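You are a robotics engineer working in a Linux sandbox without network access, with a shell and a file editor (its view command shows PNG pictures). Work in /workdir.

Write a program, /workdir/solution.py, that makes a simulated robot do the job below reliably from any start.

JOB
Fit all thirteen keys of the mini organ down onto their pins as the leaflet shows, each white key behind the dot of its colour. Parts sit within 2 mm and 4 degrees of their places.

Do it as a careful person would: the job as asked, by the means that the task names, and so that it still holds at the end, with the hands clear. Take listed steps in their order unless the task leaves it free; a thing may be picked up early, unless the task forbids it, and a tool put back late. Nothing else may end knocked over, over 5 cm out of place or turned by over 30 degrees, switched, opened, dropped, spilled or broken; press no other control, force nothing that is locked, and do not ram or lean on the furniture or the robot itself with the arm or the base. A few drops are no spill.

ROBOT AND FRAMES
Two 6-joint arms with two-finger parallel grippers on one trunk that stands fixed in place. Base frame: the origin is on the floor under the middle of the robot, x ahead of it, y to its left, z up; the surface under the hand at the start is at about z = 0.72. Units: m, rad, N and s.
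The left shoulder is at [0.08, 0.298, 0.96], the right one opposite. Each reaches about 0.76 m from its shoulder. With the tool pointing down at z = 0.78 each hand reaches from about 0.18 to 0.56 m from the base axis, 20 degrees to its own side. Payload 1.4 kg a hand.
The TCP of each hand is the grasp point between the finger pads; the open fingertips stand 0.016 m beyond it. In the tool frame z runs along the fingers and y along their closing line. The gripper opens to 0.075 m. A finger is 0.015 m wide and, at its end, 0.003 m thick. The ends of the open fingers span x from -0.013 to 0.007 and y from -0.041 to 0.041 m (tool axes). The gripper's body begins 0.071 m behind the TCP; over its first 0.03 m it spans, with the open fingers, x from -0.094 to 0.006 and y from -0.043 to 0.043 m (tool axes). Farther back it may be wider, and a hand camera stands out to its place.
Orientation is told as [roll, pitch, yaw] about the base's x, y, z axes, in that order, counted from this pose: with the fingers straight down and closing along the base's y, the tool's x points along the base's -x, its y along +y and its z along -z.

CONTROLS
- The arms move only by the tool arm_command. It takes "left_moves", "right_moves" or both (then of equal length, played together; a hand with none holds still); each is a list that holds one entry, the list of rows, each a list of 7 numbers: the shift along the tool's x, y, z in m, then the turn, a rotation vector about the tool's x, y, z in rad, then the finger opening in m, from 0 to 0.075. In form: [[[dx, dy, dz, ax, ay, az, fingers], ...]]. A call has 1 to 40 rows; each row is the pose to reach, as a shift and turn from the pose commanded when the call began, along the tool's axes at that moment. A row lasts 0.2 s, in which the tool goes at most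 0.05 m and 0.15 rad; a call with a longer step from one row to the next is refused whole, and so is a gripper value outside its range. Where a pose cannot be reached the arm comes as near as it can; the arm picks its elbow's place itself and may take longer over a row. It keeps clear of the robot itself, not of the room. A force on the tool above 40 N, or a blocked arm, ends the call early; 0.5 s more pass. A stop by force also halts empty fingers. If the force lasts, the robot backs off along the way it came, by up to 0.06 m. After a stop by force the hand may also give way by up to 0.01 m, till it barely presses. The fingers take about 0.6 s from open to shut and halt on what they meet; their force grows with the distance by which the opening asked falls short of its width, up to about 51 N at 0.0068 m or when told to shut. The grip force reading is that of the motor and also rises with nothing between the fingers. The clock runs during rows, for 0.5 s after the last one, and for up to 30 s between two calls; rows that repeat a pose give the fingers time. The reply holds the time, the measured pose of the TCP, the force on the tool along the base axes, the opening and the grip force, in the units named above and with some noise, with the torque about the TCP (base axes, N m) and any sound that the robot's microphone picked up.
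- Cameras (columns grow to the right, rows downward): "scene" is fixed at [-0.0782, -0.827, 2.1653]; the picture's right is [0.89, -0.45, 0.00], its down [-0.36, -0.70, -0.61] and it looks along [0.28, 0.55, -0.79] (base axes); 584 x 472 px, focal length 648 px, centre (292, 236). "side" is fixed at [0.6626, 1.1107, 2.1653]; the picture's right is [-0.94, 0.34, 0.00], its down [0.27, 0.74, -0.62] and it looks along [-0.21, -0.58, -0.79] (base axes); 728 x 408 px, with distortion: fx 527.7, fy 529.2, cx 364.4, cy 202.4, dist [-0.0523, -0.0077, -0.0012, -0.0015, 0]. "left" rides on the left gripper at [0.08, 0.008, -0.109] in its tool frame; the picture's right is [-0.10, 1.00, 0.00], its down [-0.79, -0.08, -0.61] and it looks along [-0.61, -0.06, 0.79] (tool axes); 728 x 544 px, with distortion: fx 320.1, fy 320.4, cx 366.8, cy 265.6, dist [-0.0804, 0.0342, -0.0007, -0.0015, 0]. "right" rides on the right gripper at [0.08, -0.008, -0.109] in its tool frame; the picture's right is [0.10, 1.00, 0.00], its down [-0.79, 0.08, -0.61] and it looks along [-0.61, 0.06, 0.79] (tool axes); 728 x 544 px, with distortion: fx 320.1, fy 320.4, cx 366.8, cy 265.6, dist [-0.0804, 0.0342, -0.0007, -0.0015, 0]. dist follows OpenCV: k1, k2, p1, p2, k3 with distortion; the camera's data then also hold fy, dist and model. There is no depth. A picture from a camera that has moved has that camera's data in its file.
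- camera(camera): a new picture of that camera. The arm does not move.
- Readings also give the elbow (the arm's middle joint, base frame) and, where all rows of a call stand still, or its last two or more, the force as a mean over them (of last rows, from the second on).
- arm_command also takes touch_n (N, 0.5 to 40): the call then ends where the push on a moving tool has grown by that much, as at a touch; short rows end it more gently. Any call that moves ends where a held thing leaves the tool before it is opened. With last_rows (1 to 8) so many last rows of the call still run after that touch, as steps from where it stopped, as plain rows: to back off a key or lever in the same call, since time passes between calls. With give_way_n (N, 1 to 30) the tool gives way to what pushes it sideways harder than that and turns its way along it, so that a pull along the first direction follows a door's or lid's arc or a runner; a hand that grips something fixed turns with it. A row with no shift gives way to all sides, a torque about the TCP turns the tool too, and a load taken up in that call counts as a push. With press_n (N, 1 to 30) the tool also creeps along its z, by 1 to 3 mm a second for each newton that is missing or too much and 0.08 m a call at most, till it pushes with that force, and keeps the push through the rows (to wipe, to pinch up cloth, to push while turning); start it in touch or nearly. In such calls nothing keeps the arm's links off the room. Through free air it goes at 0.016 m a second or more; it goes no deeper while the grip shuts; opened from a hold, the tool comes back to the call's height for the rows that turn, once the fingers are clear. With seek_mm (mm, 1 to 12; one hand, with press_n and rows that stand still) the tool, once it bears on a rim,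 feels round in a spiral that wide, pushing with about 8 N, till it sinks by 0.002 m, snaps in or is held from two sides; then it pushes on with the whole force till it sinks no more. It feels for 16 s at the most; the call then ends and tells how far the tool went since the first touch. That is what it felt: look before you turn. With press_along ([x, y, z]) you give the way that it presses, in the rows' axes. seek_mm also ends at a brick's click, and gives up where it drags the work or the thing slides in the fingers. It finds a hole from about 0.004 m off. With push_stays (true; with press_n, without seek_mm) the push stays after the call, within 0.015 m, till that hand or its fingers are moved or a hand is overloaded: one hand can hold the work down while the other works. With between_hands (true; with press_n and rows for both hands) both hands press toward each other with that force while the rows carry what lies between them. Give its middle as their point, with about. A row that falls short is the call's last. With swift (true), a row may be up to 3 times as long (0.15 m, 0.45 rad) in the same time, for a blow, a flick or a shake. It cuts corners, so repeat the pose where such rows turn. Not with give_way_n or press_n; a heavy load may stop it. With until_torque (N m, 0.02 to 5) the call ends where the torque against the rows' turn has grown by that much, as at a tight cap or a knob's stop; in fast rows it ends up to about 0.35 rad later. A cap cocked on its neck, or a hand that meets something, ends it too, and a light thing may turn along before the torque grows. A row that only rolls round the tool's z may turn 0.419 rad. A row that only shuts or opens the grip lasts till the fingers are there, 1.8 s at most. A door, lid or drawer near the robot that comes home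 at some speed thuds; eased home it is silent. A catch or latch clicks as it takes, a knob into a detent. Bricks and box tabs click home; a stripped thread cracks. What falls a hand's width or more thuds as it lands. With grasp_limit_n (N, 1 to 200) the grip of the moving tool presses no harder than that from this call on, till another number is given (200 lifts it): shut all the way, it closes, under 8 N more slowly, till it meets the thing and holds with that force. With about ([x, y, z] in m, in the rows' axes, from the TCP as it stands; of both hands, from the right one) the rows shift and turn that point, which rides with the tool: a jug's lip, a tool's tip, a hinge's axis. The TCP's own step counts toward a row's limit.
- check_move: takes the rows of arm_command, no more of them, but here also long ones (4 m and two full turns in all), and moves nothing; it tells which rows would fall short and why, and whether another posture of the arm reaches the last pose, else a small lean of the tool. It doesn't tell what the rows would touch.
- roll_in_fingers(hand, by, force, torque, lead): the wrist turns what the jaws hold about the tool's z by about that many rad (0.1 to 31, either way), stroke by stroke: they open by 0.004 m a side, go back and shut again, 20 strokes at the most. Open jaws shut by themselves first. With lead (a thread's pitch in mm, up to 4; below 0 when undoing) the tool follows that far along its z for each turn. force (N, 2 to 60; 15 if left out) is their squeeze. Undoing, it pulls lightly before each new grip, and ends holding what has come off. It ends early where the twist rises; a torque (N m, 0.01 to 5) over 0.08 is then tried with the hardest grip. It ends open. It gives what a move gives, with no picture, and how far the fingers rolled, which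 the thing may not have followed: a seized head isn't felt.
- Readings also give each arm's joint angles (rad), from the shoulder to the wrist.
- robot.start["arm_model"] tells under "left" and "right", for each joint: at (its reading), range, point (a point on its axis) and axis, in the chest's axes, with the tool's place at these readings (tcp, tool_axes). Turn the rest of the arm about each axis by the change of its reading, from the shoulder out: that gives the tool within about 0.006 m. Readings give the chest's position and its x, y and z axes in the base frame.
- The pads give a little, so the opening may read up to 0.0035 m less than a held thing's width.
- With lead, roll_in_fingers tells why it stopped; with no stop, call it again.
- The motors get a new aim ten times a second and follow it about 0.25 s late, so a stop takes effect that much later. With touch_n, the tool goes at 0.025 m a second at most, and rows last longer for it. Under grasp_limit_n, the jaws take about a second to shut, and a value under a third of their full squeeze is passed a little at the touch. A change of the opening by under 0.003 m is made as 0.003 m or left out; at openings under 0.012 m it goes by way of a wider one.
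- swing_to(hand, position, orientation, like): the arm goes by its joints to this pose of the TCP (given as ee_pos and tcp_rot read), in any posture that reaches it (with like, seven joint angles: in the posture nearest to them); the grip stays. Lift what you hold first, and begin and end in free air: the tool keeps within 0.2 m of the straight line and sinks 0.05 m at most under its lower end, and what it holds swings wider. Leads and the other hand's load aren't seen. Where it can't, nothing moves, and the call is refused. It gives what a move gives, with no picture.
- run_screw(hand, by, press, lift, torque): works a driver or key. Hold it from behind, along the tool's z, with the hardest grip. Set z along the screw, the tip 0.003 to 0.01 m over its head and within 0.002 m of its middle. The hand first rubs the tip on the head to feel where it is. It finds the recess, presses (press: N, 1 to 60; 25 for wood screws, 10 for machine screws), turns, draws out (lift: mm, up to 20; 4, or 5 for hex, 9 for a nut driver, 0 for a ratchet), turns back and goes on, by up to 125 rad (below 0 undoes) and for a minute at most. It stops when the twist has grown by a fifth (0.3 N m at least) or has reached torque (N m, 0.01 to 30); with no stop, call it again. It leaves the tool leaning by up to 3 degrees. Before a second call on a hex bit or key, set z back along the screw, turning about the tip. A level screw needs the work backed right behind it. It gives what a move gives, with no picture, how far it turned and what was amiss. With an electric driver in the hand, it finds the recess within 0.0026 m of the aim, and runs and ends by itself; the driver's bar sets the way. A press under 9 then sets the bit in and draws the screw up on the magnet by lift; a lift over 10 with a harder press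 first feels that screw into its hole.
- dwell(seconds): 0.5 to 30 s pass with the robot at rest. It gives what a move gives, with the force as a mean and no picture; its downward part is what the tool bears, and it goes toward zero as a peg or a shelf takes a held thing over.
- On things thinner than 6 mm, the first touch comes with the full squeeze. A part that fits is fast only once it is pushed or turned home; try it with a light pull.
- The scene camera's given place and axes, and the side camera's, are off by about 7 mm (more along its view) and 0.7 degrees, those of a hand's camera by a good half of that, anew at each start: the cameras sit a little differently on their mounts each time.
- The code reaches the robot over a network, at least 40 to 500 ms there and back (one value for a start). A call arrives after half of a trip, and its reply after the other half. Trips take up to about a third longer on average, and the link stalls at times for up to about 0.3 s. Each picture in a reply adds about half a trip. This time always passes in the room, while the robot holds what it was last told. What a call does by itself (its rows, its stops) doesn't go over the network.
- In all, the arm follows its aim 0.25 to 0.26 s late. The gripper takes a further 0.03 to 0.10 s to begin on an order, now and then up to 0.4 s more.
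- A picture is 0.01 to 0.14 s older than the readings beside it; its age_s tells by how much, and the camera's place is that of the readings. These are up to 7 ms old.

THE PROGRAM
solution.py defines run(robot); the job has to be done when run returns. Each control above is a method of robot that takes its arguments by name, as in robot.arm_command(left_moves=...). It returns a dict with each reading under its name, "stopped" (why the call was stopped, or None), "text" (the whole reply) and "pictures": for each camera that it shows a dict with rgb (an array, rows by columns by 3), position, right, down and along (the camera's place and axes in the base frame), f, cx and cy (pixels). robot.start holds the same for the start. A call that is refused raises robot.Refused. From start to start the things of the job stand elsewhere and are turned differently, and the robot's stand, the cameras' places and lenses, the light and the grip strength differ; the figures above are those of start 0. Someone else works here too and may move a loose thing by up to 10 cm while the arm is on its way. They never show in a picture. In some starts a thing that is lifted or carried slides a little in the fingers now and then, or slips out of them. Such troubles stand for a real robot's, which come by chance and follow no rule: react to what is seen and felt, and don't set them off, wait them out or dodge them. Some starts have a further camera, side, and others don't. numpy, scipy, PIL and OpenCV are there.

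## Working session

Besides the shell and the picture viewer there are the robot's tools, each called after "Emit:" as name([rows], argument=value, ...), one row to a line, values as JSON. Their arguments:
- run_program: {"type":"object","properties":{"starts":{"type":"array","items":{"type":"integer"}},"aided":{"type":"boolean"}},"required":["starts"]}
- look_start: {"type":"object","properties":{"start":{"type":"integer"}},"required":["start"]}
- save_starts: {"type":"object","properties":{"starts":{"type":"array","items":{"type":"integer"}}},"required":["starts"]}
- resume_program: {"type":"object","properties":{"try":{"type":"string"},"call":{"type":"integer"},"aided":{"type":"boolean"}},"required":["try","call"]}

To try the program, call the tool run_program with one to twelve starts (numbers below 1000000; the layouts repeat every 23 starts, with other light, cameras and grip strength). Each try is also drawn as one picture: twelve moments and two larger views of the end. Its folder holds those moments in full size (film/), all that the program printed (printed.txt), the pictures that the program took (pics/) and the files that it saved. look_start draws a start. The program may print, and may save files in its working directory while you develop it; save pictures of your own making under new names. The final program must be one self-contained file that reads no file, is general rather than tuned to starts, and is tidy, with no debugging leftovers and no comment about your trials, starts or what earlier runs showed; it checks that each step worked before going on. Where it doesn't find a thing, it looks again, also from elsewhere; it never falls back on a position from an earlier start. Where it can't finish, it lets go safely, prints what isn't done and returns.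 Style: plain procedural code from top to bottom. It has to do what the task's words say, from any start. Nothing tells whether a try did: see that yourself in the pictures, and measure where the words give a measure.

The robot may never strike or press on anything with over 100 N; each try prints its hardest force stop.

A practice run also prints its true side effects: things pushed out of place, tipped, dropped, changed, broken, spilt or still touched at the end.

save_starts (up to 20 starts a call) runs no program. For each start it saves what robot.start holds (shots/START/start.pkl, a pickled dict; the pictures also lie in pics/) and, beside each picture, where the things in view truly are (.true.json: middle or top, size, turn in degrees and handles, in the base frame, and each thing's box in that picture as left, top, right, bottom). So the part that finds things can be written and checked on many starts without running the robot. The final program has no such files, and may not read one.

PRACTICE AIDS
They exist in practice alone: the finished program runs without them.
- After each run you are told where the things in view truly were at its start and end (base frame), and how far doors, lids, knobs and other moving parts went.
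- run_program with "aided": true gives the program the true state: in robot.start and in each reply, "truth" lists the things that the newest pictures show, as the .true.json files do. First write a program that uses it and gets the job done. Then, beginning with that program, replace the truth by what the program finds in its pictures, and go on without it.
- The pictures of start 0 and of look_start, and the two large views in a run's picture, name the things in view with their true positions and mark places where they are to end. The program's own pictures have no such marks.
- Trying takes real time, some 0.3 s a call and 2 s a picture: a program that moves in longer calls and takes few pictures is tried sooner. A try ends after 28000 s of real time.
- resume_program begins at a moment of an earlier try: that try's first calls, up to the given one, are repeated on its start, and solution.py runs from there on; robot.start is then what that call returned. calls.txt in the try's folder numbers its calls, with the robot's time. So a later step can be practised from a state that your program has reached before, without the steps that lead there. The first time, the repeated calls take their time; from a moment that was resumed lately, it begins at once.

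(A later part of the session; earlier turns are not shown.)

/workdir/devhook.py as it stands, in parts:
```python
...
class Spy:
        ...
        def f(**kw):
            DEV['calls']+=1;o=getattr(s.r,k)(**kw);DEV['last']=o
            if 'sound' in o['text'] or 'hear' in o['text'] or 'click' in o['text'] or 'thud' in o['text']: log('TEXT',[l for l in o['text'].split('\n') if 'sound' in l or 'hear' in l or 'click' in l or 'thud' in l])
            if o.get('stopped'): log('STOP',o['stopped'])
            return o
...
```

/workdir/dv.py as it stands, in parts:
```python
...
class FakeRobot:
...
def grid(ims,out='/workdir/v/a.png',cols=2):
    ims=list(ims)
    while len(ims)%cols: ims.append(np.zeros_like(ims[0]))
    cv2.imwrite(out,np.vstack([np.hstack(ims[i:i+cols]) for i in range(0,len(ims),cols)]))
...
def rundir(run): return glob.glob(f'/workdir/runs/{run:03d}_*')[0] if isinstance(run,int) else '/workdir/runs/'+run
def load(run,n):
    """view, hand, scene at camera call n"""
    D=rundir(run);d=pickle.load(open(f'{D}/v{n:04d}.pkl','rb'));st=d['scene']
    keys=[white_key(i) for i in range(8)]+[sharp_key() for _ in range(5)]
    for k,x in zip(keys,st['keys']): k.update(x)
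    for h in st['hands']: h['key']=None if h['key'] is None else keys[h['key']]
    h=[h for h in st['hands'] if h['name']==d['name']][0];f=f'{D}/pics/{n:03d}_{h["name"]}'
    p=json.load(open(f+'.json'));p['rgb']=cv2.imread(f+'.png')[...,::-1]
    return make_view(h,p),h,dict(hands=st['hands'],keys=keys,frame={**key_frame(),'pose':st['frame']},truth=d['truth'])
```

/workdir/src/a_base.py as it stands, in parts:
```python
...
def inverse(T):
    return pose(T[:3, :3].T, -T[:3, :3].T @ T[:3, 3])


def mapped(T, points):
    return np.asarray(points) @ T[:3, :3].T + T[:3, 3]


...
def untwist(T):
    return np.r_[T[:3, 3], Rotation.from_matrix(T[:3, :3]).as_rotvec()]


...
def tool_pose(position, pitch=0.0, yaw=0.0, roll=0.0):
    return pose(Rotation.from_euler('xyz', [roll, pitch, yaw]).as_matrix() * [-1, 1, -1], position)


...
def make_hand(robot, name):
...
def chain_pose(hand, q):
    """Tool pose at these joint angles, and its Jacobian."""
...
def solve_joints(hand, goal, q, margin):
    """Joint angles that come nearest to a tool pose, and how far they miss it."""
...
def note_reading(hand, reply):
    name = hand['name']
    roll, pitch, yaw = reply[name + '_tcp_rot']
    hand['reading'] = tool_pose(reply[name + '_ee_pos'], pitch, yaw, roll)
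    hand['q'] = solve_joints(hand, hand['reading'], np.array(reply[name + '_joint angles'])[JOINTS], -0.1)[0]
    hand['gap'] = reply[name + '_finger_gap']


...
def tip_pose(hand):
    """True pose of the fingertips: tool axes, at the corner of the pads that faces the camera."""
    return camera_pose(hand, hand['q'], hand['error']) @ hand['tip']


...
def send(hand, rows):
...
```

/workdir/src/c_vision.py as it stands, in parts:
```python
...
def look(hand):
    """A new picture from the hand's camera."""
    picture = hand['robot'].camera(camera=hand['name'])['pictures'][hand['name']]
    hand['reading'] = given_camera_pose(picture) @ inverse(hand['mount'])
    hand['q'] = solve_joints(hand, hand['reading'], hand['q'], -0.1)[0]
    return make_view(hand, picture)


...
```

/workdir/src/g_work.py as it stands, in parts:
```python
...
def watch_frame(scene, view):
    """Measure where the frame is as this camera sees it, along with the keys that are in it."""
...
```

```bash
cd /workdir && grep -v -e '\] held' -e '\] frame' runs/015_start8/log.txt | cut -c1-170 | head -90
```

```text
[8] cal left 0.86 284 [ 0.    0.    9.84 -0.91 -1.85 -0.01]
[10] cal left 0.81 286 [ 2.75 -2.79  0.06 -0.06  0.14  0.04]
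[12] cal left 0.72 253 [-2.37  2.02 -1.61 -0.24  0.18  0.11]
[14] cal left 0.83 263 [-4.56 -4.36  0.99 -0.36 -0.12 -0.11]
[16] cal left 0.74 225 [-2.15  5.45 -2.07  0.17 -0.04  0.11]
[18] cal left 0.82 276 [-0.64 -0.17 -0.24 -0.28 -0.11 -0.06]
[20] cal left 0.84 297 [ 0.14  0.45  0.32 -0.04 -0.05  0.05]
[22] cal left 0.73 242 [ 1.12  1.41 -0.58  0.07 -0.07  0.22]
[24] cal left 0.75 261 [-0.71 -0.4   0.1  -0.14  0.01 -0.14]
[33] cal right 0.85 282 [31.04 24.32 -0.9   0.65 -2.76  2.25]
[35] cal right 0.86 306 [ 4.63  4.42  4.02  0.94 -0.2   0.14]
[37] cal right 0.84 293 [ 0.33 -1.36 -1.35  0.08 -0.02 -0.27]
[39] cal right 0.78 236 [-3.42  7.17 -0.13  0.42  0.01  0.13]
[41] cal right 0.77 241 [-1.39  0.07  0.65  0.08  0.14 -0.21]
[43] cal right 0.86 296 [ 3.19  5.63  1.65  0.09 -0.12 -0.03]
[45] cal right 0.85 300 [ 0.75 -0.08  1.05 -0.06 -0.25 -0.13]
[47] cal right 0.80 265 [ 1.46 -0.76  1.57  0.1   0.08 -0.2 ]
[49] cal right 0.84 295 [-1.13  0.31 -0.3  -0.05 -0.05  0.13]
[51] survey right [ 0.24 -0.03] yel1.32 gre1.40 blu1.65 pin1.58 bla1.57 sha1.59 sha1.43 sha1.66 sha1.53
[53] survey right [ 0.46 -0.2 ] ora1.65 yel1.32 gre1.40 blu1.65 pin1.58 bla1.57 sha1.59 sha1.43 sha1.66 sha1.53
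[55] survey right [ 0.26 -0.21] ora1.65 yel1.32 gre1.47 blu1.65 pin1.58 bla1.57 sha1.59 sha1.47 sha1.66 sha1.53
[58] survey left [0.24 0.11] red1.61 ora1.65 yel1.32 gre1.47 blu1.65 pur1.48 pin1.58 bla1.64 sha1.59 sha1.57 sha1.66 sha1.53 sha1.47
[60] survey left [0.46 0.28] red1.61 ora1.65 yel1.57 gre1.47 blu1.65 pur1.62 pin1.58 bla1.64 sha1.59 sha1.57 sha1.66 sha1.53 sha1.47
[62] survey left [0.26 0.29] red1.63 ora1.65 yel1.57 gre1.47 blu1.65 pur1.62 pin1.58 bla1.64 sha1.59 sha1.57 sha1.66 sha1.53 sha1.47
[62] STATE red-dot key 95s
[62] ===== red-dot key left [0. 0. 0.] -0.011 None
[65] resight red-dot key True 1.00 111 [ 0.49  0.35  0.52 -0.    0.28  0.05]
[67] resight red-dot key True 0.98 109 [-0.43 -0.02  0.13  0.01  0.03 -0.01]
[70] at grip [ 0.53  0.48 -0.29  0.14  0.04  0.08]
[71] shut F [1.2, -0.1, 1.7] gap 12.2
[75]     key at [ 1.94 -1.31 40.89  0.06  0.76  0.35] lean 0.0 F [2.3, -1.0, -0.6] gap 12.2
[77]     key at [-1.09  0.97 21.66  0.14  0.42  0.27] lean 0.0 F [1.3, -1.3, -0.5] gap 12.2
[79]     key at [ 0.86  0.15 20.26  0.04 -0.1   0.11] lean 1.6 F [-0.7, 0.6, -0.4] gap 12.2
[81]     key at [ 0.54 -0.08 17.56 -0.01 -0.19  0.04] lean 1.9 F [0.1, -0.3, -0.5] gap 12.2
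[83]     key at [-1.83  0.28 13.78  0.02  0.12 -0.02] lean 1.1 F [-0.8, 0.2, -0.5] gap 12.2
[85]     key at [-1.25  0.   12.06 -0.02 -0.   -0.  ] lean 2.4 F [-0.7, 0.4, 0.5] gap 12.2
[87]     key at [-1.   -0.04  8.03  0.04 -0.01 -0.  ] lean 1.0 F [-0.6, 0.9, 1.5] gap 12.2
[95] pressed [ 0.1  -1.38  0.23] F [-1.5, 0.4, 3.3] gap 0.0
[97] STATE orange-dot key 133s
[97] ===== orange-dot key right [ 0.   -0.25  0.  ] -0.011 None
[102] resight orange-dot key True 1.00 114 [-0.12  1.45  0.26  0.01  0.02  0.15]
[104] resight orange-dot key True 1.00 114 [-0.49  0.07  0.05 -0.   -0.01  0.08]
[109] at grip [ 1.27  0.89  0.07 -0.03 -0.03 -0.05]
[110] shut F [-1.2, 0.1, 0.6] gap 13.0
[114]     key at [ 0.14  0.38 39.22 -0.32  0.46  0.03] lean 0.0 F [-3.6, -3.9, 0.1] gap 13.0
[116]     key at [-2.1  -0.65 21.68 -0.78  0.47  0.1 ] lean 0.0 F [-0.2, 1.1, 0.8] gap 13.0
[118]     key at [-1.53  0.46 20.13  0.25 -0.25 -0.11] lean 0.0 F [3.3, 5.1, -0.6] gap 13.0
[120]     key at [ 1.8   4.5  25.04  0.69 -0.56 -0.09] lean 7.9 F [-4.0, -4.7, 0.1] gap 13.0
[122]     key at [-1.3   0.87 21.64  0.28  0.09 -0.06] lean 4.5 F [0.2, 1.1, 0.6] gap 13.0
[124]     key at [-1.51  0.03 22.84  0.05  0.15 -0.07] lean 6.2 F [-1.0, -1.8, -1.6] gap 13.0
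[126]     key at [-0.66  0.59 22.62 -0.01  0.14  0.31] lean 6.0 F [-1.8, -2.3, 0.6] gap 13.0
[128]     key at [-0.07  0.55 23.23 -0.17  0.15 -0.01] lean 6.6 F [1.9, 2.0, -0.1] gap 13.0
[130]     key at [-2.25 -2.78 28.81 -0.52  0.28 -0.04] lean 0.0 F [-3.3, -5.0, -2.2] gap 13.0
[132]     key at [ 0.68  0.43 29.92  0.21 -0.22 -0.08] lean 4.9 F [-3.8, -5.2, -0.4] gap 13.0
[134]     key at [-1.06 -1.78 22.63 -0.13 -0.02 -0.08] lean 2.6 F [3.7, 5.8, -0.7] gap 13.0
[136]     key at [ 1.6   1.51 27.15  0.45 -0.47 -0.07] lean 9.6 F [3.3, 4.2, -0.9] gap 13.0
[138]     key at [-0.38 -0.82 25.56 -0.1  -0.01 -0.09] lean 7.9 F [1.4, 2.5, 0.5] gap 13.0
[140]     key at [-0.5  -0.85 25.59 -0.09  0.   -0.1 ] lean 8.0 F [0.0, -0.3, 0.0] gap 13.0
[142]     key at [ 0.06  1.02 26.75  0.14  0.09  0.16] lean 9.1 F [-3.4, -4.5, -0.8] gap 13.0
[144]     key at [-2.31 -1.8  21.14 -0.4   0.47  0.19] lean 3.5 F [1.0, 1.9, 0.0] gap 13.0
[146]     key at [-0.87  0.16 32.88  0.01  0.27  0.13] lean 4.8 F [-0.2, -1.4, -1.1] gap 13.0
[148]     key at [-1.06 -1.11 22.63 -0.19  0.14  0.04] lean 2.4 F [0.3, 1.1, -0.8] gap 13.0
[150]     key at [ 1.01  1.26 22.51  0.19 -0.48 -0.34] lean 4.9 F [-1.6, -2.1, 1.0] gap 13.0
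[152]     key at [ 0.33  1.38 22.49  0.42 -0.49 -0.26] lean 5.0 F [1.0, 2.2, 0.4] gap 13.0
[154]     key at [-1.11 -0.47 23.87 -0.06 -0.14  0.06] lean 6.4 F [0.1, 1.1, -0.1] gap 13.0
[156]     key at [-0.79  1.15 26.   -0.    0.1   0.09] lean 8.5 F [-2.6, -5.7, -0.8] gap 13.0
[158]     key at [-2.71 -1.23 21.78 -0.47  0.45  0.09] lean 4.2 F [0.5, 1.5, -0.9] gap 13.0
[160]     key at [-1.03  0.63 33.55  0.01  0.04  0.1 ] lean 4.8 F [-0.7, -1.1, -0.8] gap 13.0
[162]     key at [-1.08  0.15 26.22 -0.07  0.09  0.13] lean 6.0 F [1.0, 0.9, -0.2] gap 13.0
[164]     key at [-1.85 -0.74 21.96 -0.13  0.13  0.14] lean 1.8 F [0.8, 0.3, -0.1] gap 13.0
[166]     key at [ 1.35  3.   25.54  0.58 -0.42  0.11] lean 8.4 F [-1.9, -2.3, -0.2] gap 13.0
[168]     key at [-1.57 -0.54 22.13 -0.15  0.19 -0.05] lean 4.9 F [0.8, 1.7, 0.0] gap 13.0
[170]     key at [-1.78 -1.78 20.42 -0.3   0.3  -0.1 ] lean 3.3 F [0.3, 1.2, 0.5] gap 13.0
[172]     key at [ 0.07  0.26 21.13  0.11 -0.07 -0.06] lean 5.7 F [-0.1, -1.6, 0.1] gap 13.0
[174]     key at [-0.91 -1.01 17.3  -0.1   0.13 -0.08] lean 1.9 F [1.7, 1.4, -1.1] gap 13.0
[176]     key at [ 0.94  0.84 20.    0.24 -0.26 -0.11] lean 7.6 F [-0.7, -0.8, 0.6] gap 13.0
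[178]     key at [-0.71 -1.13 14.86 -0.12  0.02 -0.04] lean 2.5 F [0.7, 1.5, 0.2] gap 13.0
[180]     key at [ 0.58  0.45 16.86  0.16 -0.16 -0.05] lean 7.0 F [-0.3, 0.3, -0.2] gap 13.0
[182]     key at [-0.45 -0.88 14.32 -0.07 -0.08 -0.01] lean 4.5 F [-0.4, -0.7, -0.3] gap 13.0
[184]     key at [ 0.62  0.57 16.91  0.15 -0.19 -0.02] lean 7.6 F [-0.8, -2.5, -0.2] gap 13.0
[186]     key at [-0.27 -0.24 16.81 -0.02  0.03 -0.06] lean 7.5 F [-3.7, -5.3, 1.0] gap 13.0
[188]     key at [-0.47 -0.25 16.86 -0.04  0.05 -0.03] lean 7.5 F [-0.5, 0.1, 0.7] gap 13.0
[190]     key at [-0.17  0.25 30.6  -0.08  0.1  -0.03] lean 6.7 F [0.0, 0.0, 0.6] gap 13.0
[192]     key at [-2.47 -2.36 19.59 -0.46  0.34 -0.01] lean 1.3 F [1.0, 2.3, -0.7] gap 13.0
[194]     key at [-0.22  1.13 21.24  0.21 -0.17  0.04] lean 6.0 F [-1.7, -3.3, -0.2] gap 13.0
[196]     key at [-1.61 -0.25 17.5   0.01  0.11  0.04] lean 2.2 F [1.8, 2.9, -1.0] gap 13.0
[198]     key at [-0.58  0.99 18.42  0.23 -0.09  0.04] lean 5.9 F [-3.8, -4.3, 0.5] gap 13.0
[200]     key at [-0.35  1.   19.48  0.04 -0.05  0.03] lean 7.0 F [-1.2, -2.2, 0.0] gap 13.0
[202]     key at [-1.69 -0.33 16.55 -0.15  0.25  0.04] lean 4.0 F [0.5, 0.7, 0.1] gap 13.0
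[203] TROUBLE the orange-dot key does not go onto its pins
```

```bash
cd /workdir && cat src/a_base.py src/b_shapes.py src/c_vision.py > solution.py && cat >> solution.py <<'E'
import pickle
def run(robot):
    out=[];rng=np.random.default_rng(1)
    for name in ('right','left'):
        h=make_hand(robot,name);s=h['side']
        for pos,pitch in (([0.42,-0.1*s,0.85],-0.35),([0.40,0.15*s,0.82],0.0)):
            G=tool_pose(pos,pitch)
            r=robot.swing_to(hand=name,position=pos,orientation=[0,pitch,0]);note_reading(h,r)
            if not out: print(r['text'][:300])
            print(np.round((h['reading'][:3,3]-pos)*1e3,1),np.round(h['q'],2))
            qc=solve_joints(h,G,h['q'],-.1)[0];C=G;q0=qc.copy();look(h);rec=[(qc,h['q'])]
            for i in range(40):
                a=[.002,.004,.008,.015][i%4]
                qc=qc+rng.normal(size=6)*a*np.array([1,1,1.5,1.5,1.5,1.5])-0.1*(qc-q0)
                N=chain_pose(h,qc)[0];row=untwist(inverse(C)@N);C=N
                send(h,[[*map(float,row),0.075]]);look(h);rec.append((qc,h['q']))
            out.append((name,pos,pitch,np.array(rec),{k:v for k,v in h.items() if k!='robot'}))
        robot.swing_to(hand=name,position=[.27,.38*s,.97],orientation=[0,0,0])
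    pickle.dump(out,open('play.pkl','wb'))
E
```

```text
(no output)
```

Emit:
run_program(starts=[8], aided=true)

```text
start 8: the program crashed; ended at 1 s after 1 calls; force stops 0; side effects: none; picture: runs/016_start8/film.png
truly, at the start (base frame, m): red-dot key middle [0.302, 0.312, 0.73], turned -104.0 degrees; orange-dot key middle [0.481, -0.107, 0.73], turned -81.0 degrees; yellow-dot key middle [0.504, 0.251, 0.73], turned -89.0 degrees; green-dot key middle [0.253, -0.209, 0.73], turned -92.0 degrees; blue-dot key middle [0.297, -0.123, 0.73], turned -92.0 degrees; purple-dot key middle [0.483, 0.31, 0.73], turned -99.0 degrees; pink-dot key middle [0.443, -0.183, 0.73], turned -84.0 degrees; black-dot key middle [0.246, 0.21, 0.73], turned -83.0 degrees; sharp key middle [0.235, 0.154, 0.736], turned -95.0 degrees; sharp key middle [0.243, 0.088, 0.736], turned -92.0 degrees; sharp key middle [0.21, 0.046, 0.736], turned -82.0 degrees; sharp key middle [0.228, 0.0, 0.736], turned -96.0 degrees; sharp key middle [0.211, -0.062, 0.736], turned -87.0 degrees; key frame middle [0.422, 0.05, 0.736], turned -90.0 degrees; leaflet middle [0.689, -0.001, 0.853], turned -92.0 degrees; badge box middle [0.363, 0.455, 0.728], turned 7.0 degrees
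truly, at the end (base frame, m): red-dot key middle [0.302, 0.312, 0.73], turned -104.0 degrees; orange-dot key middle [0.481, -0.107, 0.73], turned -81.0 degrees; yellow-dot key middle [0.504, 0.251, 0.73], turned -89.0 degrees; green-dot key middle [0.253, -0.209, 0.73], turned -92.0 degrees; blue-dot key middle [0.297, -0.123, 0.73], turned -92.0 degrees; purple-dot key middle [0.483, 0.31, 0.73], turned -99.0 degrees; pink-dot key middle [0.443, -0.183, 0.73], turned -84.0 degrees; black-dot key middle [0.246, 0.21, 0.73], turned -83.0 degrees; sharp key middle [0.235, 0.154, 0.736], turned -95.0 degrees; sharp key middle [0.243, 0.088, 0.736], turned -92.0 degrees; sharp key middle [0.21, 0.046, 0.736], turned -82.0 degrees; sharp key middle [0.228, 0.0, 0.736], turned -96.0 degrees; sharp key middle [0.211, -0.062, 0.736], turned -87.0 degrees; key frame middle [0.422, 0.05, 0.736], turned -90.0 degrees; leaflet middle [0.689, -0.001, 0.853], turned -92.0 degrees; badge box middle [0.363, 0.455, 0.728], turned 7.0 degrees
Traceback (most recent call last):
  File "solution.py", line 533, in run
    r=robot.swing_to(hand=name,position=pos,orientation=[0,pitch,0]);note_reading(h,r)
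Refused: it found no way there; nothing moved
```

```bash
cd /workdir && python3 - <<'E'
s=open('solution.py').read()
s=s.replace("    for name in ('right','left'):\n","    for name,s in (('left',1),('right',-1)): robot.swing_to(hand=name,position=[.27,.38*s,.97],orientation=[0,0,0])\n    for name in ('right','left'):\n").replace("[0.42,-0.1*s,0.85],-0.35","[0.39,-0.085*s,0.82],-0.3")
open('solution.py','w').write(s)
E
python3 - <<'E'
from dv import *
st=pickle.load(open('shots/8/start.pkl','rb'));h=make_hand(FakeRobot(st),'right')
print(solve_joints(h,tool_pose([.39,.085,.82],-.3),h['zero'],-.1),solve_joints(h,tool_pose([.42,.1,.85],-.35),h['zero'],-.1))
v,h,sc=load(15,120);print(h['q'])
E
```

```text
(array([0.87, 0.98, 1.  , 0.97, 1.8 , 0.85]), np.float64(6.408676055290953e-08)) (array([0.86, 1.14, 0.59, 1.18, 1.83, 0.83]), np.float64(2.7197780401262265e-07))Traceback (most recent call last):
  File "<stdin>", line 4, in <module>
  File "/workdir/dv.py", line 46, in load
    p=json.load(open(f+'.json'));p['rgb']=cv2.imread(f+'.png')[...,::-1]
                ~~~~^^^^^^^^^^^
FileNotFoundError: [Errno 2] No such file or directory: '/workdir/runs/015_start8/pics/120_right.json'
```

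Emit:
run_program(starts=[8], aided=true)

```text
start 8: the program ran to its end; ended at 334 s after 332 calls; force stops 0; side effects: none; picture: runs/017_start8/film.png
truly, at the start (base frame, m): red-dot key middle [0.302, 0.312, 0.73], turned -104.0 degrees; orange-dot key middle [0.481, -0.107, 0.73], turned -81.0 degrees; yellow-dot key middle [0.504, 0.251, 0.73], turned -89.0 degrees; green-dot key middle [0.253, -0.209, 0.73], turned -92.0 degrees; blue-dot key middle [0.297, -0.123, 0.73], turned -92.0 degrees; purple-dot key middle [0.483, 0.31, 0.73], turned -99.0 degrees; pink-dot key middle [0.443, -0.183, 0.73], turned -84.0 degrees; black-dot key middle [0.246, 0.21, 0.73], turned -83.0 degrees; sharp key middle [0.235, 0.154, 0.736], turned -95.0 degrees; sharp key middle [0.243, 0.088, 0.736], turned -92.0 degrees; sharp key middle [0.21, 0.046, 0.736], turned -82.0 degrees; sharp key middle [0.228, 0.0, 0.736], turned -96.0 degrees; sharp key middle [0.211, -0.062, 0.736], turned -87.0 degrees; key frame middle [0.422, 0.05, 0.736], turned -90.0 degrees; leaflet middle [0.689, -0.001, 0.853], turned -92.0 degrees; badge box middle [0.363, 0.455, 0.728], turned 7.0 degrees
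truly, at the end (base frame, m): red-dot key middle [0.302, 0.312, 0.73], turned -104.0 degrees; orange-dot key middle [0.481, -0.107, 0.73], turned -81.0 degrees; yellow-dot key middle [0.504, 0.251, 0.73], turned -89.0 degrees; green-dot key middle [0.253, -0.209, 0.73], turned -92.0 degrees; blue-dot key middle [0.297, -0.123, 0.73], turned -92.0 degrees; purple-dot key middle [0.483, 0.31, 0.73], turned -99.0 degrees; pink-dot key middle [0.443, -0.183, 0.73], turned -84.0 degrees; black-dot key middle [0.246, 0.21, 0.73], turned -83.0 degrees; sharp key middle [0.235, 0.154, 0.736], turned -95.0 degrees; sharp key middle [0.243, 0.088, 0.736], turned -92.0 degrees; sharp key middle [0.21, 0.046, 0.736], turned -82.0 degrees; sharp key middle [0.228, 0.0, 0.736], turned -96.0 degrees; sharp key middle [0.211, -0.062, 0.736], turned -87.0 degrees; album tin middle [0.248, 0.455, 0.728], turned -6.0 degrees; badge box middle [0.363, 0.455, 0.728], turned 7.0 degrees; brown mailer right inner wall middle [0.323, 0.581, 0.721], turned to 0.0 degrees (shut 90.0, open 0.0)
truly, parts that move: brown mailer right inner wall turns from 90 (shut) to 0 (open) degrees: 0 at the start, 0 to 0 on the way, 0 at the end
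clock: 5.2
left_ee_pos: [0.2704, 0.3811, 0.9699]
left_tcp_rot: [0.005, 0.002, -0.003]
left_contact_force: [0.7, -0.1, 0.3]
left_ft_torque: [0.01, 0.03, -0.01]
left_finger_gap: 0.075
left_grip_force: 0.0
left_joint angles: [-0.304, -0.019, 0.0, 1.883, 1.276, 1.578, -0.307]
left_elbow: [0.0741, 0.305,
[-4.3  5.9  1. ] [0.88 0.98 1.   0.96 1.79 0.85]
[ 1.8 -2.1 -1.2] [0.37 0.67 1.57 0.89 1.58 0.37]
[-5.1 -4.3  0.9] [0.88 0.98 0.99 0.98 1.79 0.85]
[ 1.4  1.9 -2.2] [0.37 0.67 1.58 0.89 1.58 0.37]
```

```bash
cd /workdir && ls runs/015_start8/pics | tail -8; ls runs/015_start8/pics | wc -l; python3 -c "import matplotlib" ; cat > t20.py <<'E'
from dv import *
out=pickle.load(open('runs/017_start8/play.pkl','rb'))
ims=[]
for name,pos,pitch,R,h in out:
    qc,qm=R[:,0]*1e3,R[:,1]*1e3
    for j in range(6):
        im=np.full((200,240,3),255,np.uint8);e=qc[:,j]-qm[:,j];d=np.diff(qm[:,j])
        cv2.line(im,(0,100),(240,100),(200,200,200));cv2.line(im,(120,0),(120,200),(200,200,200))
        for a,b in zip(d,e[1:]): cv2.circle(im,(int(120+a*4),int(100-b*4)),2,(0,0,200),-1)
        ims.append(im)
    print(name,pos)
    for j in range(6):
        best=None
        for dd in np.arange(0,20,.25):
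            x=[qc[0,j]]
            # one-step prediction from measured previous value
            for c in np.arange(-10,10,.25):
                p=np.clip(qm[:-1,j],qc[1:,j]-c-dd,qc[1:,j]-c+dd);r=np.sqrt(np.mean((p-qm[1:,j])**2))
                if best is None or r<best[0]: best=(r,dd,c)
        print('   joint',j,'rms %.2f d %.2f c %.2f'%best)
grid(ims,cols=6)
E
python3 t20.py
```

```text
233_right.json
233_right.png
235_right.json
235_right.png
237_right.json
237_right.png
239_right.json
239_right.png
182
right [0.39, 0.085, 0.82]
   joint 0 rms 1.65 d 3.50 c -0.50
   joint 1 rms 1.78 d 8.00 c -2.00
   joint 2 rms 7.56 d 3.75 c -4.50
   joint 3 rms 5.18 d 2.00 c 1.75
   joint 4 rms 2.09 d 3.25 c 0.00
   joint 5 rms 1.93 d 2.75 c 1.00
right [0.4, -0.15, 0.82]
   joint 0 rms 1.59 d 2.75 c 0.75
   joint 1 rms 1.74 d 7.50 c 0.00
   joint 2 rms 4.24 d 3.00 c -0.75
   joint 3 rms 3.17 d 3.50 c 1.00
   joint 4 rms 1.52 d 3.25 c 0.00
   joint 5 rms 2.32 d 2.75 c -0.50
left [0.39, -0.085, 0.82]
   joint 0 rms 1.53 d 2.00 c 0.50
   joint 1 rms 3.40 d 5.50 c -0.75
   joint 2 rms 7.20 d 3.75 c 1.00
   joint 3 rms 5.31 d 4.75 c -1.00
   joint 4 rms 2.03 d 3.50 c 0.50
   joint 5 rms 2.21 d 3.25 c 2.50
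left [0.4, 0.15, 0.82]
   joint 0 rms 1.41 d 2.25 c -0.50
   joint 1 rms 2.79 d 6.50 c -5.00
   joint 2 rms 4.27 d 4.50 c 2.75
   joint 3 rms 3.42 d 4.75 c -1.50
   joint 4 rms 1.61 d 3.00 c 0.00
   joint 5 rms 2.15 d 4.00 c 0.00Traceback (most recent call last):
  File "<string>", line 1, in <module>
    import matplotlib
ModuleNotFoundError: No module named 'matplotlib'
```

View /workdir/v/a.png

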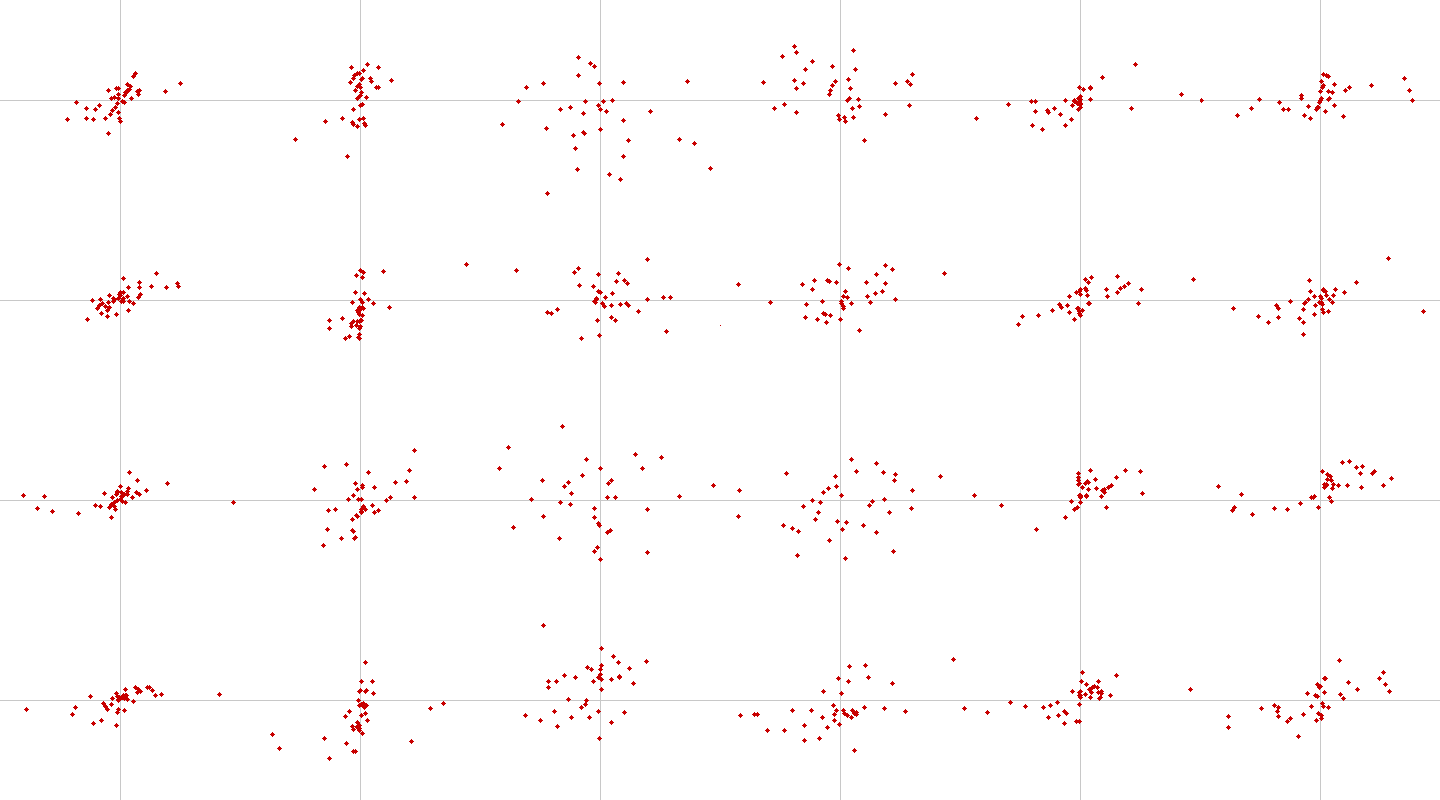

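```bash
cd /workdir && cat > t21.py <<'E'
from dv import *
out=pickle.load(open('runs/017_start8/play.pkl','rb'))
name,pos,pitch,R,h=out[0]
np.set_printoptions(precision=1)
for i in range(1,30):
    qc,qm=R[i];C=chain_pose(h,qc)[0];M=chain_pose(h,qm)[0]
    print(' '.join('%6.1f'%x for x in (qc-R[i-1,0])*1e3),'|',' '.join('%6.1f'%x for x in (qm-R[i-1,1])*1e3),'|',' '.join('%6.1f'%x for x in (qc-qm)*1e3),'|',(M[:3,3]-C[:3,3])*1e3)
E
python3 t21.py; sed -n 1,400p runs/015_start8/calls.txt | tail -4; ls runs/015_start8/pics | head -12
```

```text
   0.7    1.6    1.0   -3.9    2.7    1.3 |   -1.8   -0.0    5.9   -1.1    5.6    0.3 |   -2.6    3.8   -5.0    4.5    5.5    4.6 | [-1.6  1.4  0.6]
  -2.2    2.2    2.1    2.2   -0.1    3.1 |   -0.1    0.5    7.2   -1.8    2.6    1.6 |   -4.7    5.4  -10.2    8.5    2.8    6.2 | [-2.2  1.5  0.1]
  -5.7   -1.7   -6.1    7.4    0.2   -4.0 |   -8.4   -1.6    2.4    3.5   -0.2    0.1 |   -2.1    5.3  -18.7   12.3    3.2    2.1 | [-2.3 -0.3 -2.2]
 -11.0   -4.1    0.5   -6.8   28.8   22.6 |   -8.4   -1.2   -6.1    2.6   32.2   22.3 |   -4.7    2.4  -12.0    3.0   -0.1    2.4 | [-3.3 -0.3 -2. ]
  -3.6   -3.6   -0.3   -1.2   -2.5   -1.7 |   -3.6    0.1   -4.2   -1.8   -0.4    0.3 |   -4.6   -1.3   -8.1    3.6   -2.3    0.5 | [-2.5  0.1 -2.7]
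  10.7   -3.9   -2.0   12.5    1.0    1.8 |    4.6   -0.2  -14.2   17.3   -0.1    2.2 |    1.4   -5.0    4.2   -1.3   -1.2    0.1 | [ 0.8 -0.5 -1.3]
  -3.0  -12.2    2.5    0.3  -17.7  -10.5 |   -0.7   -3.1   -2.4    3.4  -17.8   -8.0 |   -0.9  -14.2    9.1   -4.3   -1.1   -2.4 | [-0.4  0.  -4.5]
   0.3  -12.0   -2.0    1.1   -0.4  -12.7 |   -2.9  -16.2   -1.3    1.1   -0.7  -15.1 |    2.3  -10.0    8.4   -4.4   -0.8    0.0 | [ 1.  -0.9 -2.7]
   2.6    5.1    1.4   -3.6    1.0   -1.5 |    2.3    1.1   12.6  -10.8   -0.2    1.4 |    2.6   -5.9   -2.8    2.8    0.3   -2.9 | [ 0.4 -1.4 -3.6]
   4.6   -1.4    5.8   -0.9   -8.8   -1.7 |    4.8   -1.8    3.0    2.0   -4.9   -2.9 |    2.4   -5.5   -0.1   -0.1   -3.6   -1.7 | [ 0.9 -1.7 -2.7]
   1.1    5.2  -12.1  -14.0    2.0   -5.3 |    1.5    0.7   -9.8  -10.9   -1.4   -2.3 |    2.0   -1.1   -2.4   -3.2   -0.2   -4.7 | [-0.2 -1.7 -1.3]
   4.1   13.9  -36.2    6.4   26.9   -5.9 |    2.7    7.8  -37.3    4.8   25.4  -10.0 |    3.3    5.0   -1.3   -1.6    1.3   -0.5 | [ 1.1 -1.1  2.1]
  -1.5    2.6    5.3    2.7   -4.3   -3.0 |   -1.0    4.5   -0.2    3.2   -1.8   -4.7 |    2.8    3.0    4.2   -2.1   -1.3    1.2 | [ 1.9 -0.4  2.6]
  -0.1   -1.0    8.7    0.9  -12.7   -5.4 |   -0.3   -2.3   23.7   -8.7  -11.2   -4.5 |    3.0    4.4  -10.9    7.6   -2.8    0.3 | [ 1.1 -1.8 -0.6]
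   7.4    6.4   -4.5   -0.3    3.7    7.9 |    3.8    2.0   -6.6    2.2    0.1    2.2 |    6.5    8.8   -8.8    5.0    0.8    6.0 | [ 2.4 -2.4  2.1]
  12.7    4.1    1.5   -6.1   21.8  -49.2 |   15.0    4.7   -4.0   -2.5   13.8  -41.6 |    4.2    8.2   -3.3    1.5    8.8   -1.6 | [ 0.8 -0.   3.1]
  -2.0   -0.1   -0.8    1.3   -6.1    9.0 |    1.0    2.7   -3.7    2.4    2.5    0.9 |    1.2    5.5   -0.4    0.4    0.2    6.5 | [ 0.9 -0.2  2.6]
  -2.0    2.6   10.8    2.5   -8.8   -3.6 |   -1.5    0.8   27.5   -6.9   -6.4    2.5 |    0.7    7.3  -17.1    9.7   -2.2    0.4 | [-0.4 -1.6 -0.8]
  12.7   -1.3   -5.8    1.7   -5.0   16.1 |   11.4   -0.6   -5.5    3.8   -2.2   12.9 |    2.0    6.6  -17.4    7.6   -5.0    3.6 | [ 0.1 -3.  -1.3]
  -2.1   -0.0  -13.0   10.3  -25.4   19.2 |   -0.5   -0.0  -24.4   13.9  -25.9   23.0 |    0.5    6.5   -6.1    4.0   -4.5   -0.2 | [ 0.9 -0.5  1.7]
   0.7   -3.3   -3.1    0.6    8.0   -0.7 |   -0.3    0.1   -7.3    4.6    0.8   -0.2 |    1.5    3.2   -1.9    0.1    2.7   -0.6 | [ 0.2 -0.2  1. ]
  -7.4    2.4   -0.4   -4.4   -2.5    5.6 |   -2.3    0.4    0.0   -0.5    0.0    3.1 |   -3.6    5.2   -2.3   -3.8    0.2    1.9 | [-2.   0.4  1.8]
  -4.9    2.1    2.6  -11.0   -4.0   -9.6 |   -6.2    4.1    0.8  -13.8   -3.7   -3.8 |   -2.4    3.2   -0.5   -1.1   -0.1   -3.8 | [-0.9  1.   1.4]
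  -1.1  -17.2  -20.2   33.0   -1.0    1.6 |   -0.4   -8.6  -20.3   34.2    0.0   -0.5 |   -3.1   -5.4   -0.4   -2.3   -1.1   -1.8 | [-1.9 -0.  -2.8]
  -0.1    0.5    5.8   -1.8    1.2   -0.8 |   -1.2    1.4   -5.3    6.1   -0.3   -0.7 |   -1.9   -6.3   10.7  -10.2    0.4   -1.9 | [-1.1  0.5 -0.4]
   2.3   -1.1   -0.5   -8.3   -2.1   12.5 |    0.7   -0.7    5.8  -16.5   -1.3    7.3 |   -0.4   -6.7    4.4   -2.1   -0.5    3.2 | [-0.2 -0.1 -2.2]
 -10.7    2.7  -19.7   -2.1   11.2   -1.4 |   -2.9   -1.5  -18.4    1.3   13.0    5.9 |   -8.3   -2.5    3.0   -5.5   -2.2   -4.0 | [-3.5  2.1 -0.5]
  -9.7    4.6   23.6   13.1   43.7    6.3 |  -13.2    0.3   21.9   11.3   36.3    3.7 |   -4.8    1.9    4.7   -3.7    5.2   -1.4 | [-2.1  2.7  2.1]
  -0.5    0.4    5.3   -2.8   -5.2    1.5 |    0.2    1.6   19.8  -11.5   -0.2    0.1 |   -5.4    0.7   -9.8    5.0    0.2   -0.1 | [-3.   0.8 -2.2]
205 321.7 s arm_command
206 322.3 s camera
207 323.8 s arm_command
208 327.8 s arm_command
000_left.json
000_left.png
000_right.json
000_right.png
000_scene.json
000_scene.png
000_side.json
000_side.png
005_left.json
005_left.png
007_left.json
007_left.png
```

```bash
cd /workdir && python3 - <<'E'
s=open('dv.py').read()
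s=s.replace("""f=f'{D}/pics/{n:03d}_{h["name"]}'""","""f=picfile(D,n)""")
s+='''def views(run): return sorted(int(f[-8:-4]) for f in glob.glob(rundir(run)+'/v[0-9]*.pkl'))
def picfile(D,n):
    V=sorted(int(f[-8:-4]) for f in glob.glob(D+'/v[0-9]*.pkl'));P=sorted((f[:-4] for f in glob.glob(D+'/pics/*.png') if '/000_' not in f),key=lambda f:int(f.split('/')[-1].split('_')[0]))
    return P[len(P)-len(V)+V.index(n)]
'''
open('dv.py','w').write(s)
E
cat > t22.py <<'E'
from dv import *
V=[n for n in views(15) if 114<=n<=202];Q=[];F=[]
for n in V:
    v,h,sc=load(15,n);watch_frame(sc,v);Q.append(h['q']);F.append(sc['frame']['pose'])
Q=np.array(Q);print(Q[0]);E=np.array([untwist(F[0]@inverse(f)) for f in F])
tip=tip_pose(h)[:3,3];D=np.array([(mapped(F[0]@inverse(f),tip)-tip)*1e3 for f in F])
u=(tip-h['pivots'][0])*[1,1,0];r=np.linalg.norm(u);u/=r;t=np.cross([0,0,1],u)
lat=D@t;rad=D@u
for b in np.arange(0,.006,.0005):
    x=Q[0,0];L=[]
    for q in Q[:,0]: x=np.clip(x,q-b,q+b);L.append((x-q)*r*1e3)
    print(b,np.std((lat-L)[2:]))
print(np.std(rad),np.std(D[:,2]))
print(np.c_[(Q[:,0]-Q[0,0])*r*1e3,lat,rad,D[:,2]][:24].T)
E
python3 t22.py
```

```text
[0.91 1.19 0.61 1.13 1.78 0.86]
0.0 0.8359344062382218
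0.0005 0.716002430647732
0.001 0.5636873528720622
0.0015 0.3931617303517038
0.002 0.2522725813220103
0.0025 0.16455726508130608
0.003 0.24329400333912543
0.0035 0.35230819287388965
0.004 0.4364602088659483
0.0045000000000000005 0.43128887863101245
0.005 0.3964881656059804
0.0055 0.39909170514747894
0.16383364698368724 0.2244864299982218
[[ 0.    2.29  0.98  0.71  0.28  0.21  0.21  0.39 -0.18 -0.64  0.28  0.77  0.68  1.28  0.89  1.08  1.28  1.65  2.9   3.03  2.44  1.59  1.03  0.69]
 [ 0.   -0.21  1.11  1.18  1.64  1.71  1.65  1.4   2.    2.02  1.22  0.59  0.73  0.18  0.45  0.43  0.26  0.17 -0.21 -0.35  0.24  0.95  1.59  1.76]
 [-0.   -0.12  0.55  0.63  0.32  0.65  0.65  0.34  0.59  0.37  0.43  0.47  0.38  0.37  0.4   0.35  0.49  0.34  0.35  0.17  0.44  0.65  0.46  0.34]
 [ 0.   -0.37 -0.12  0.36  0.02  0.09  0.35  0.25 -0.38  0.05  0.14  0.23  0.01  0.07  0.34 -0.23 -0.27 -0.12 -0.06  0.22 -0.08  0.44  0.11  0.12]]
```

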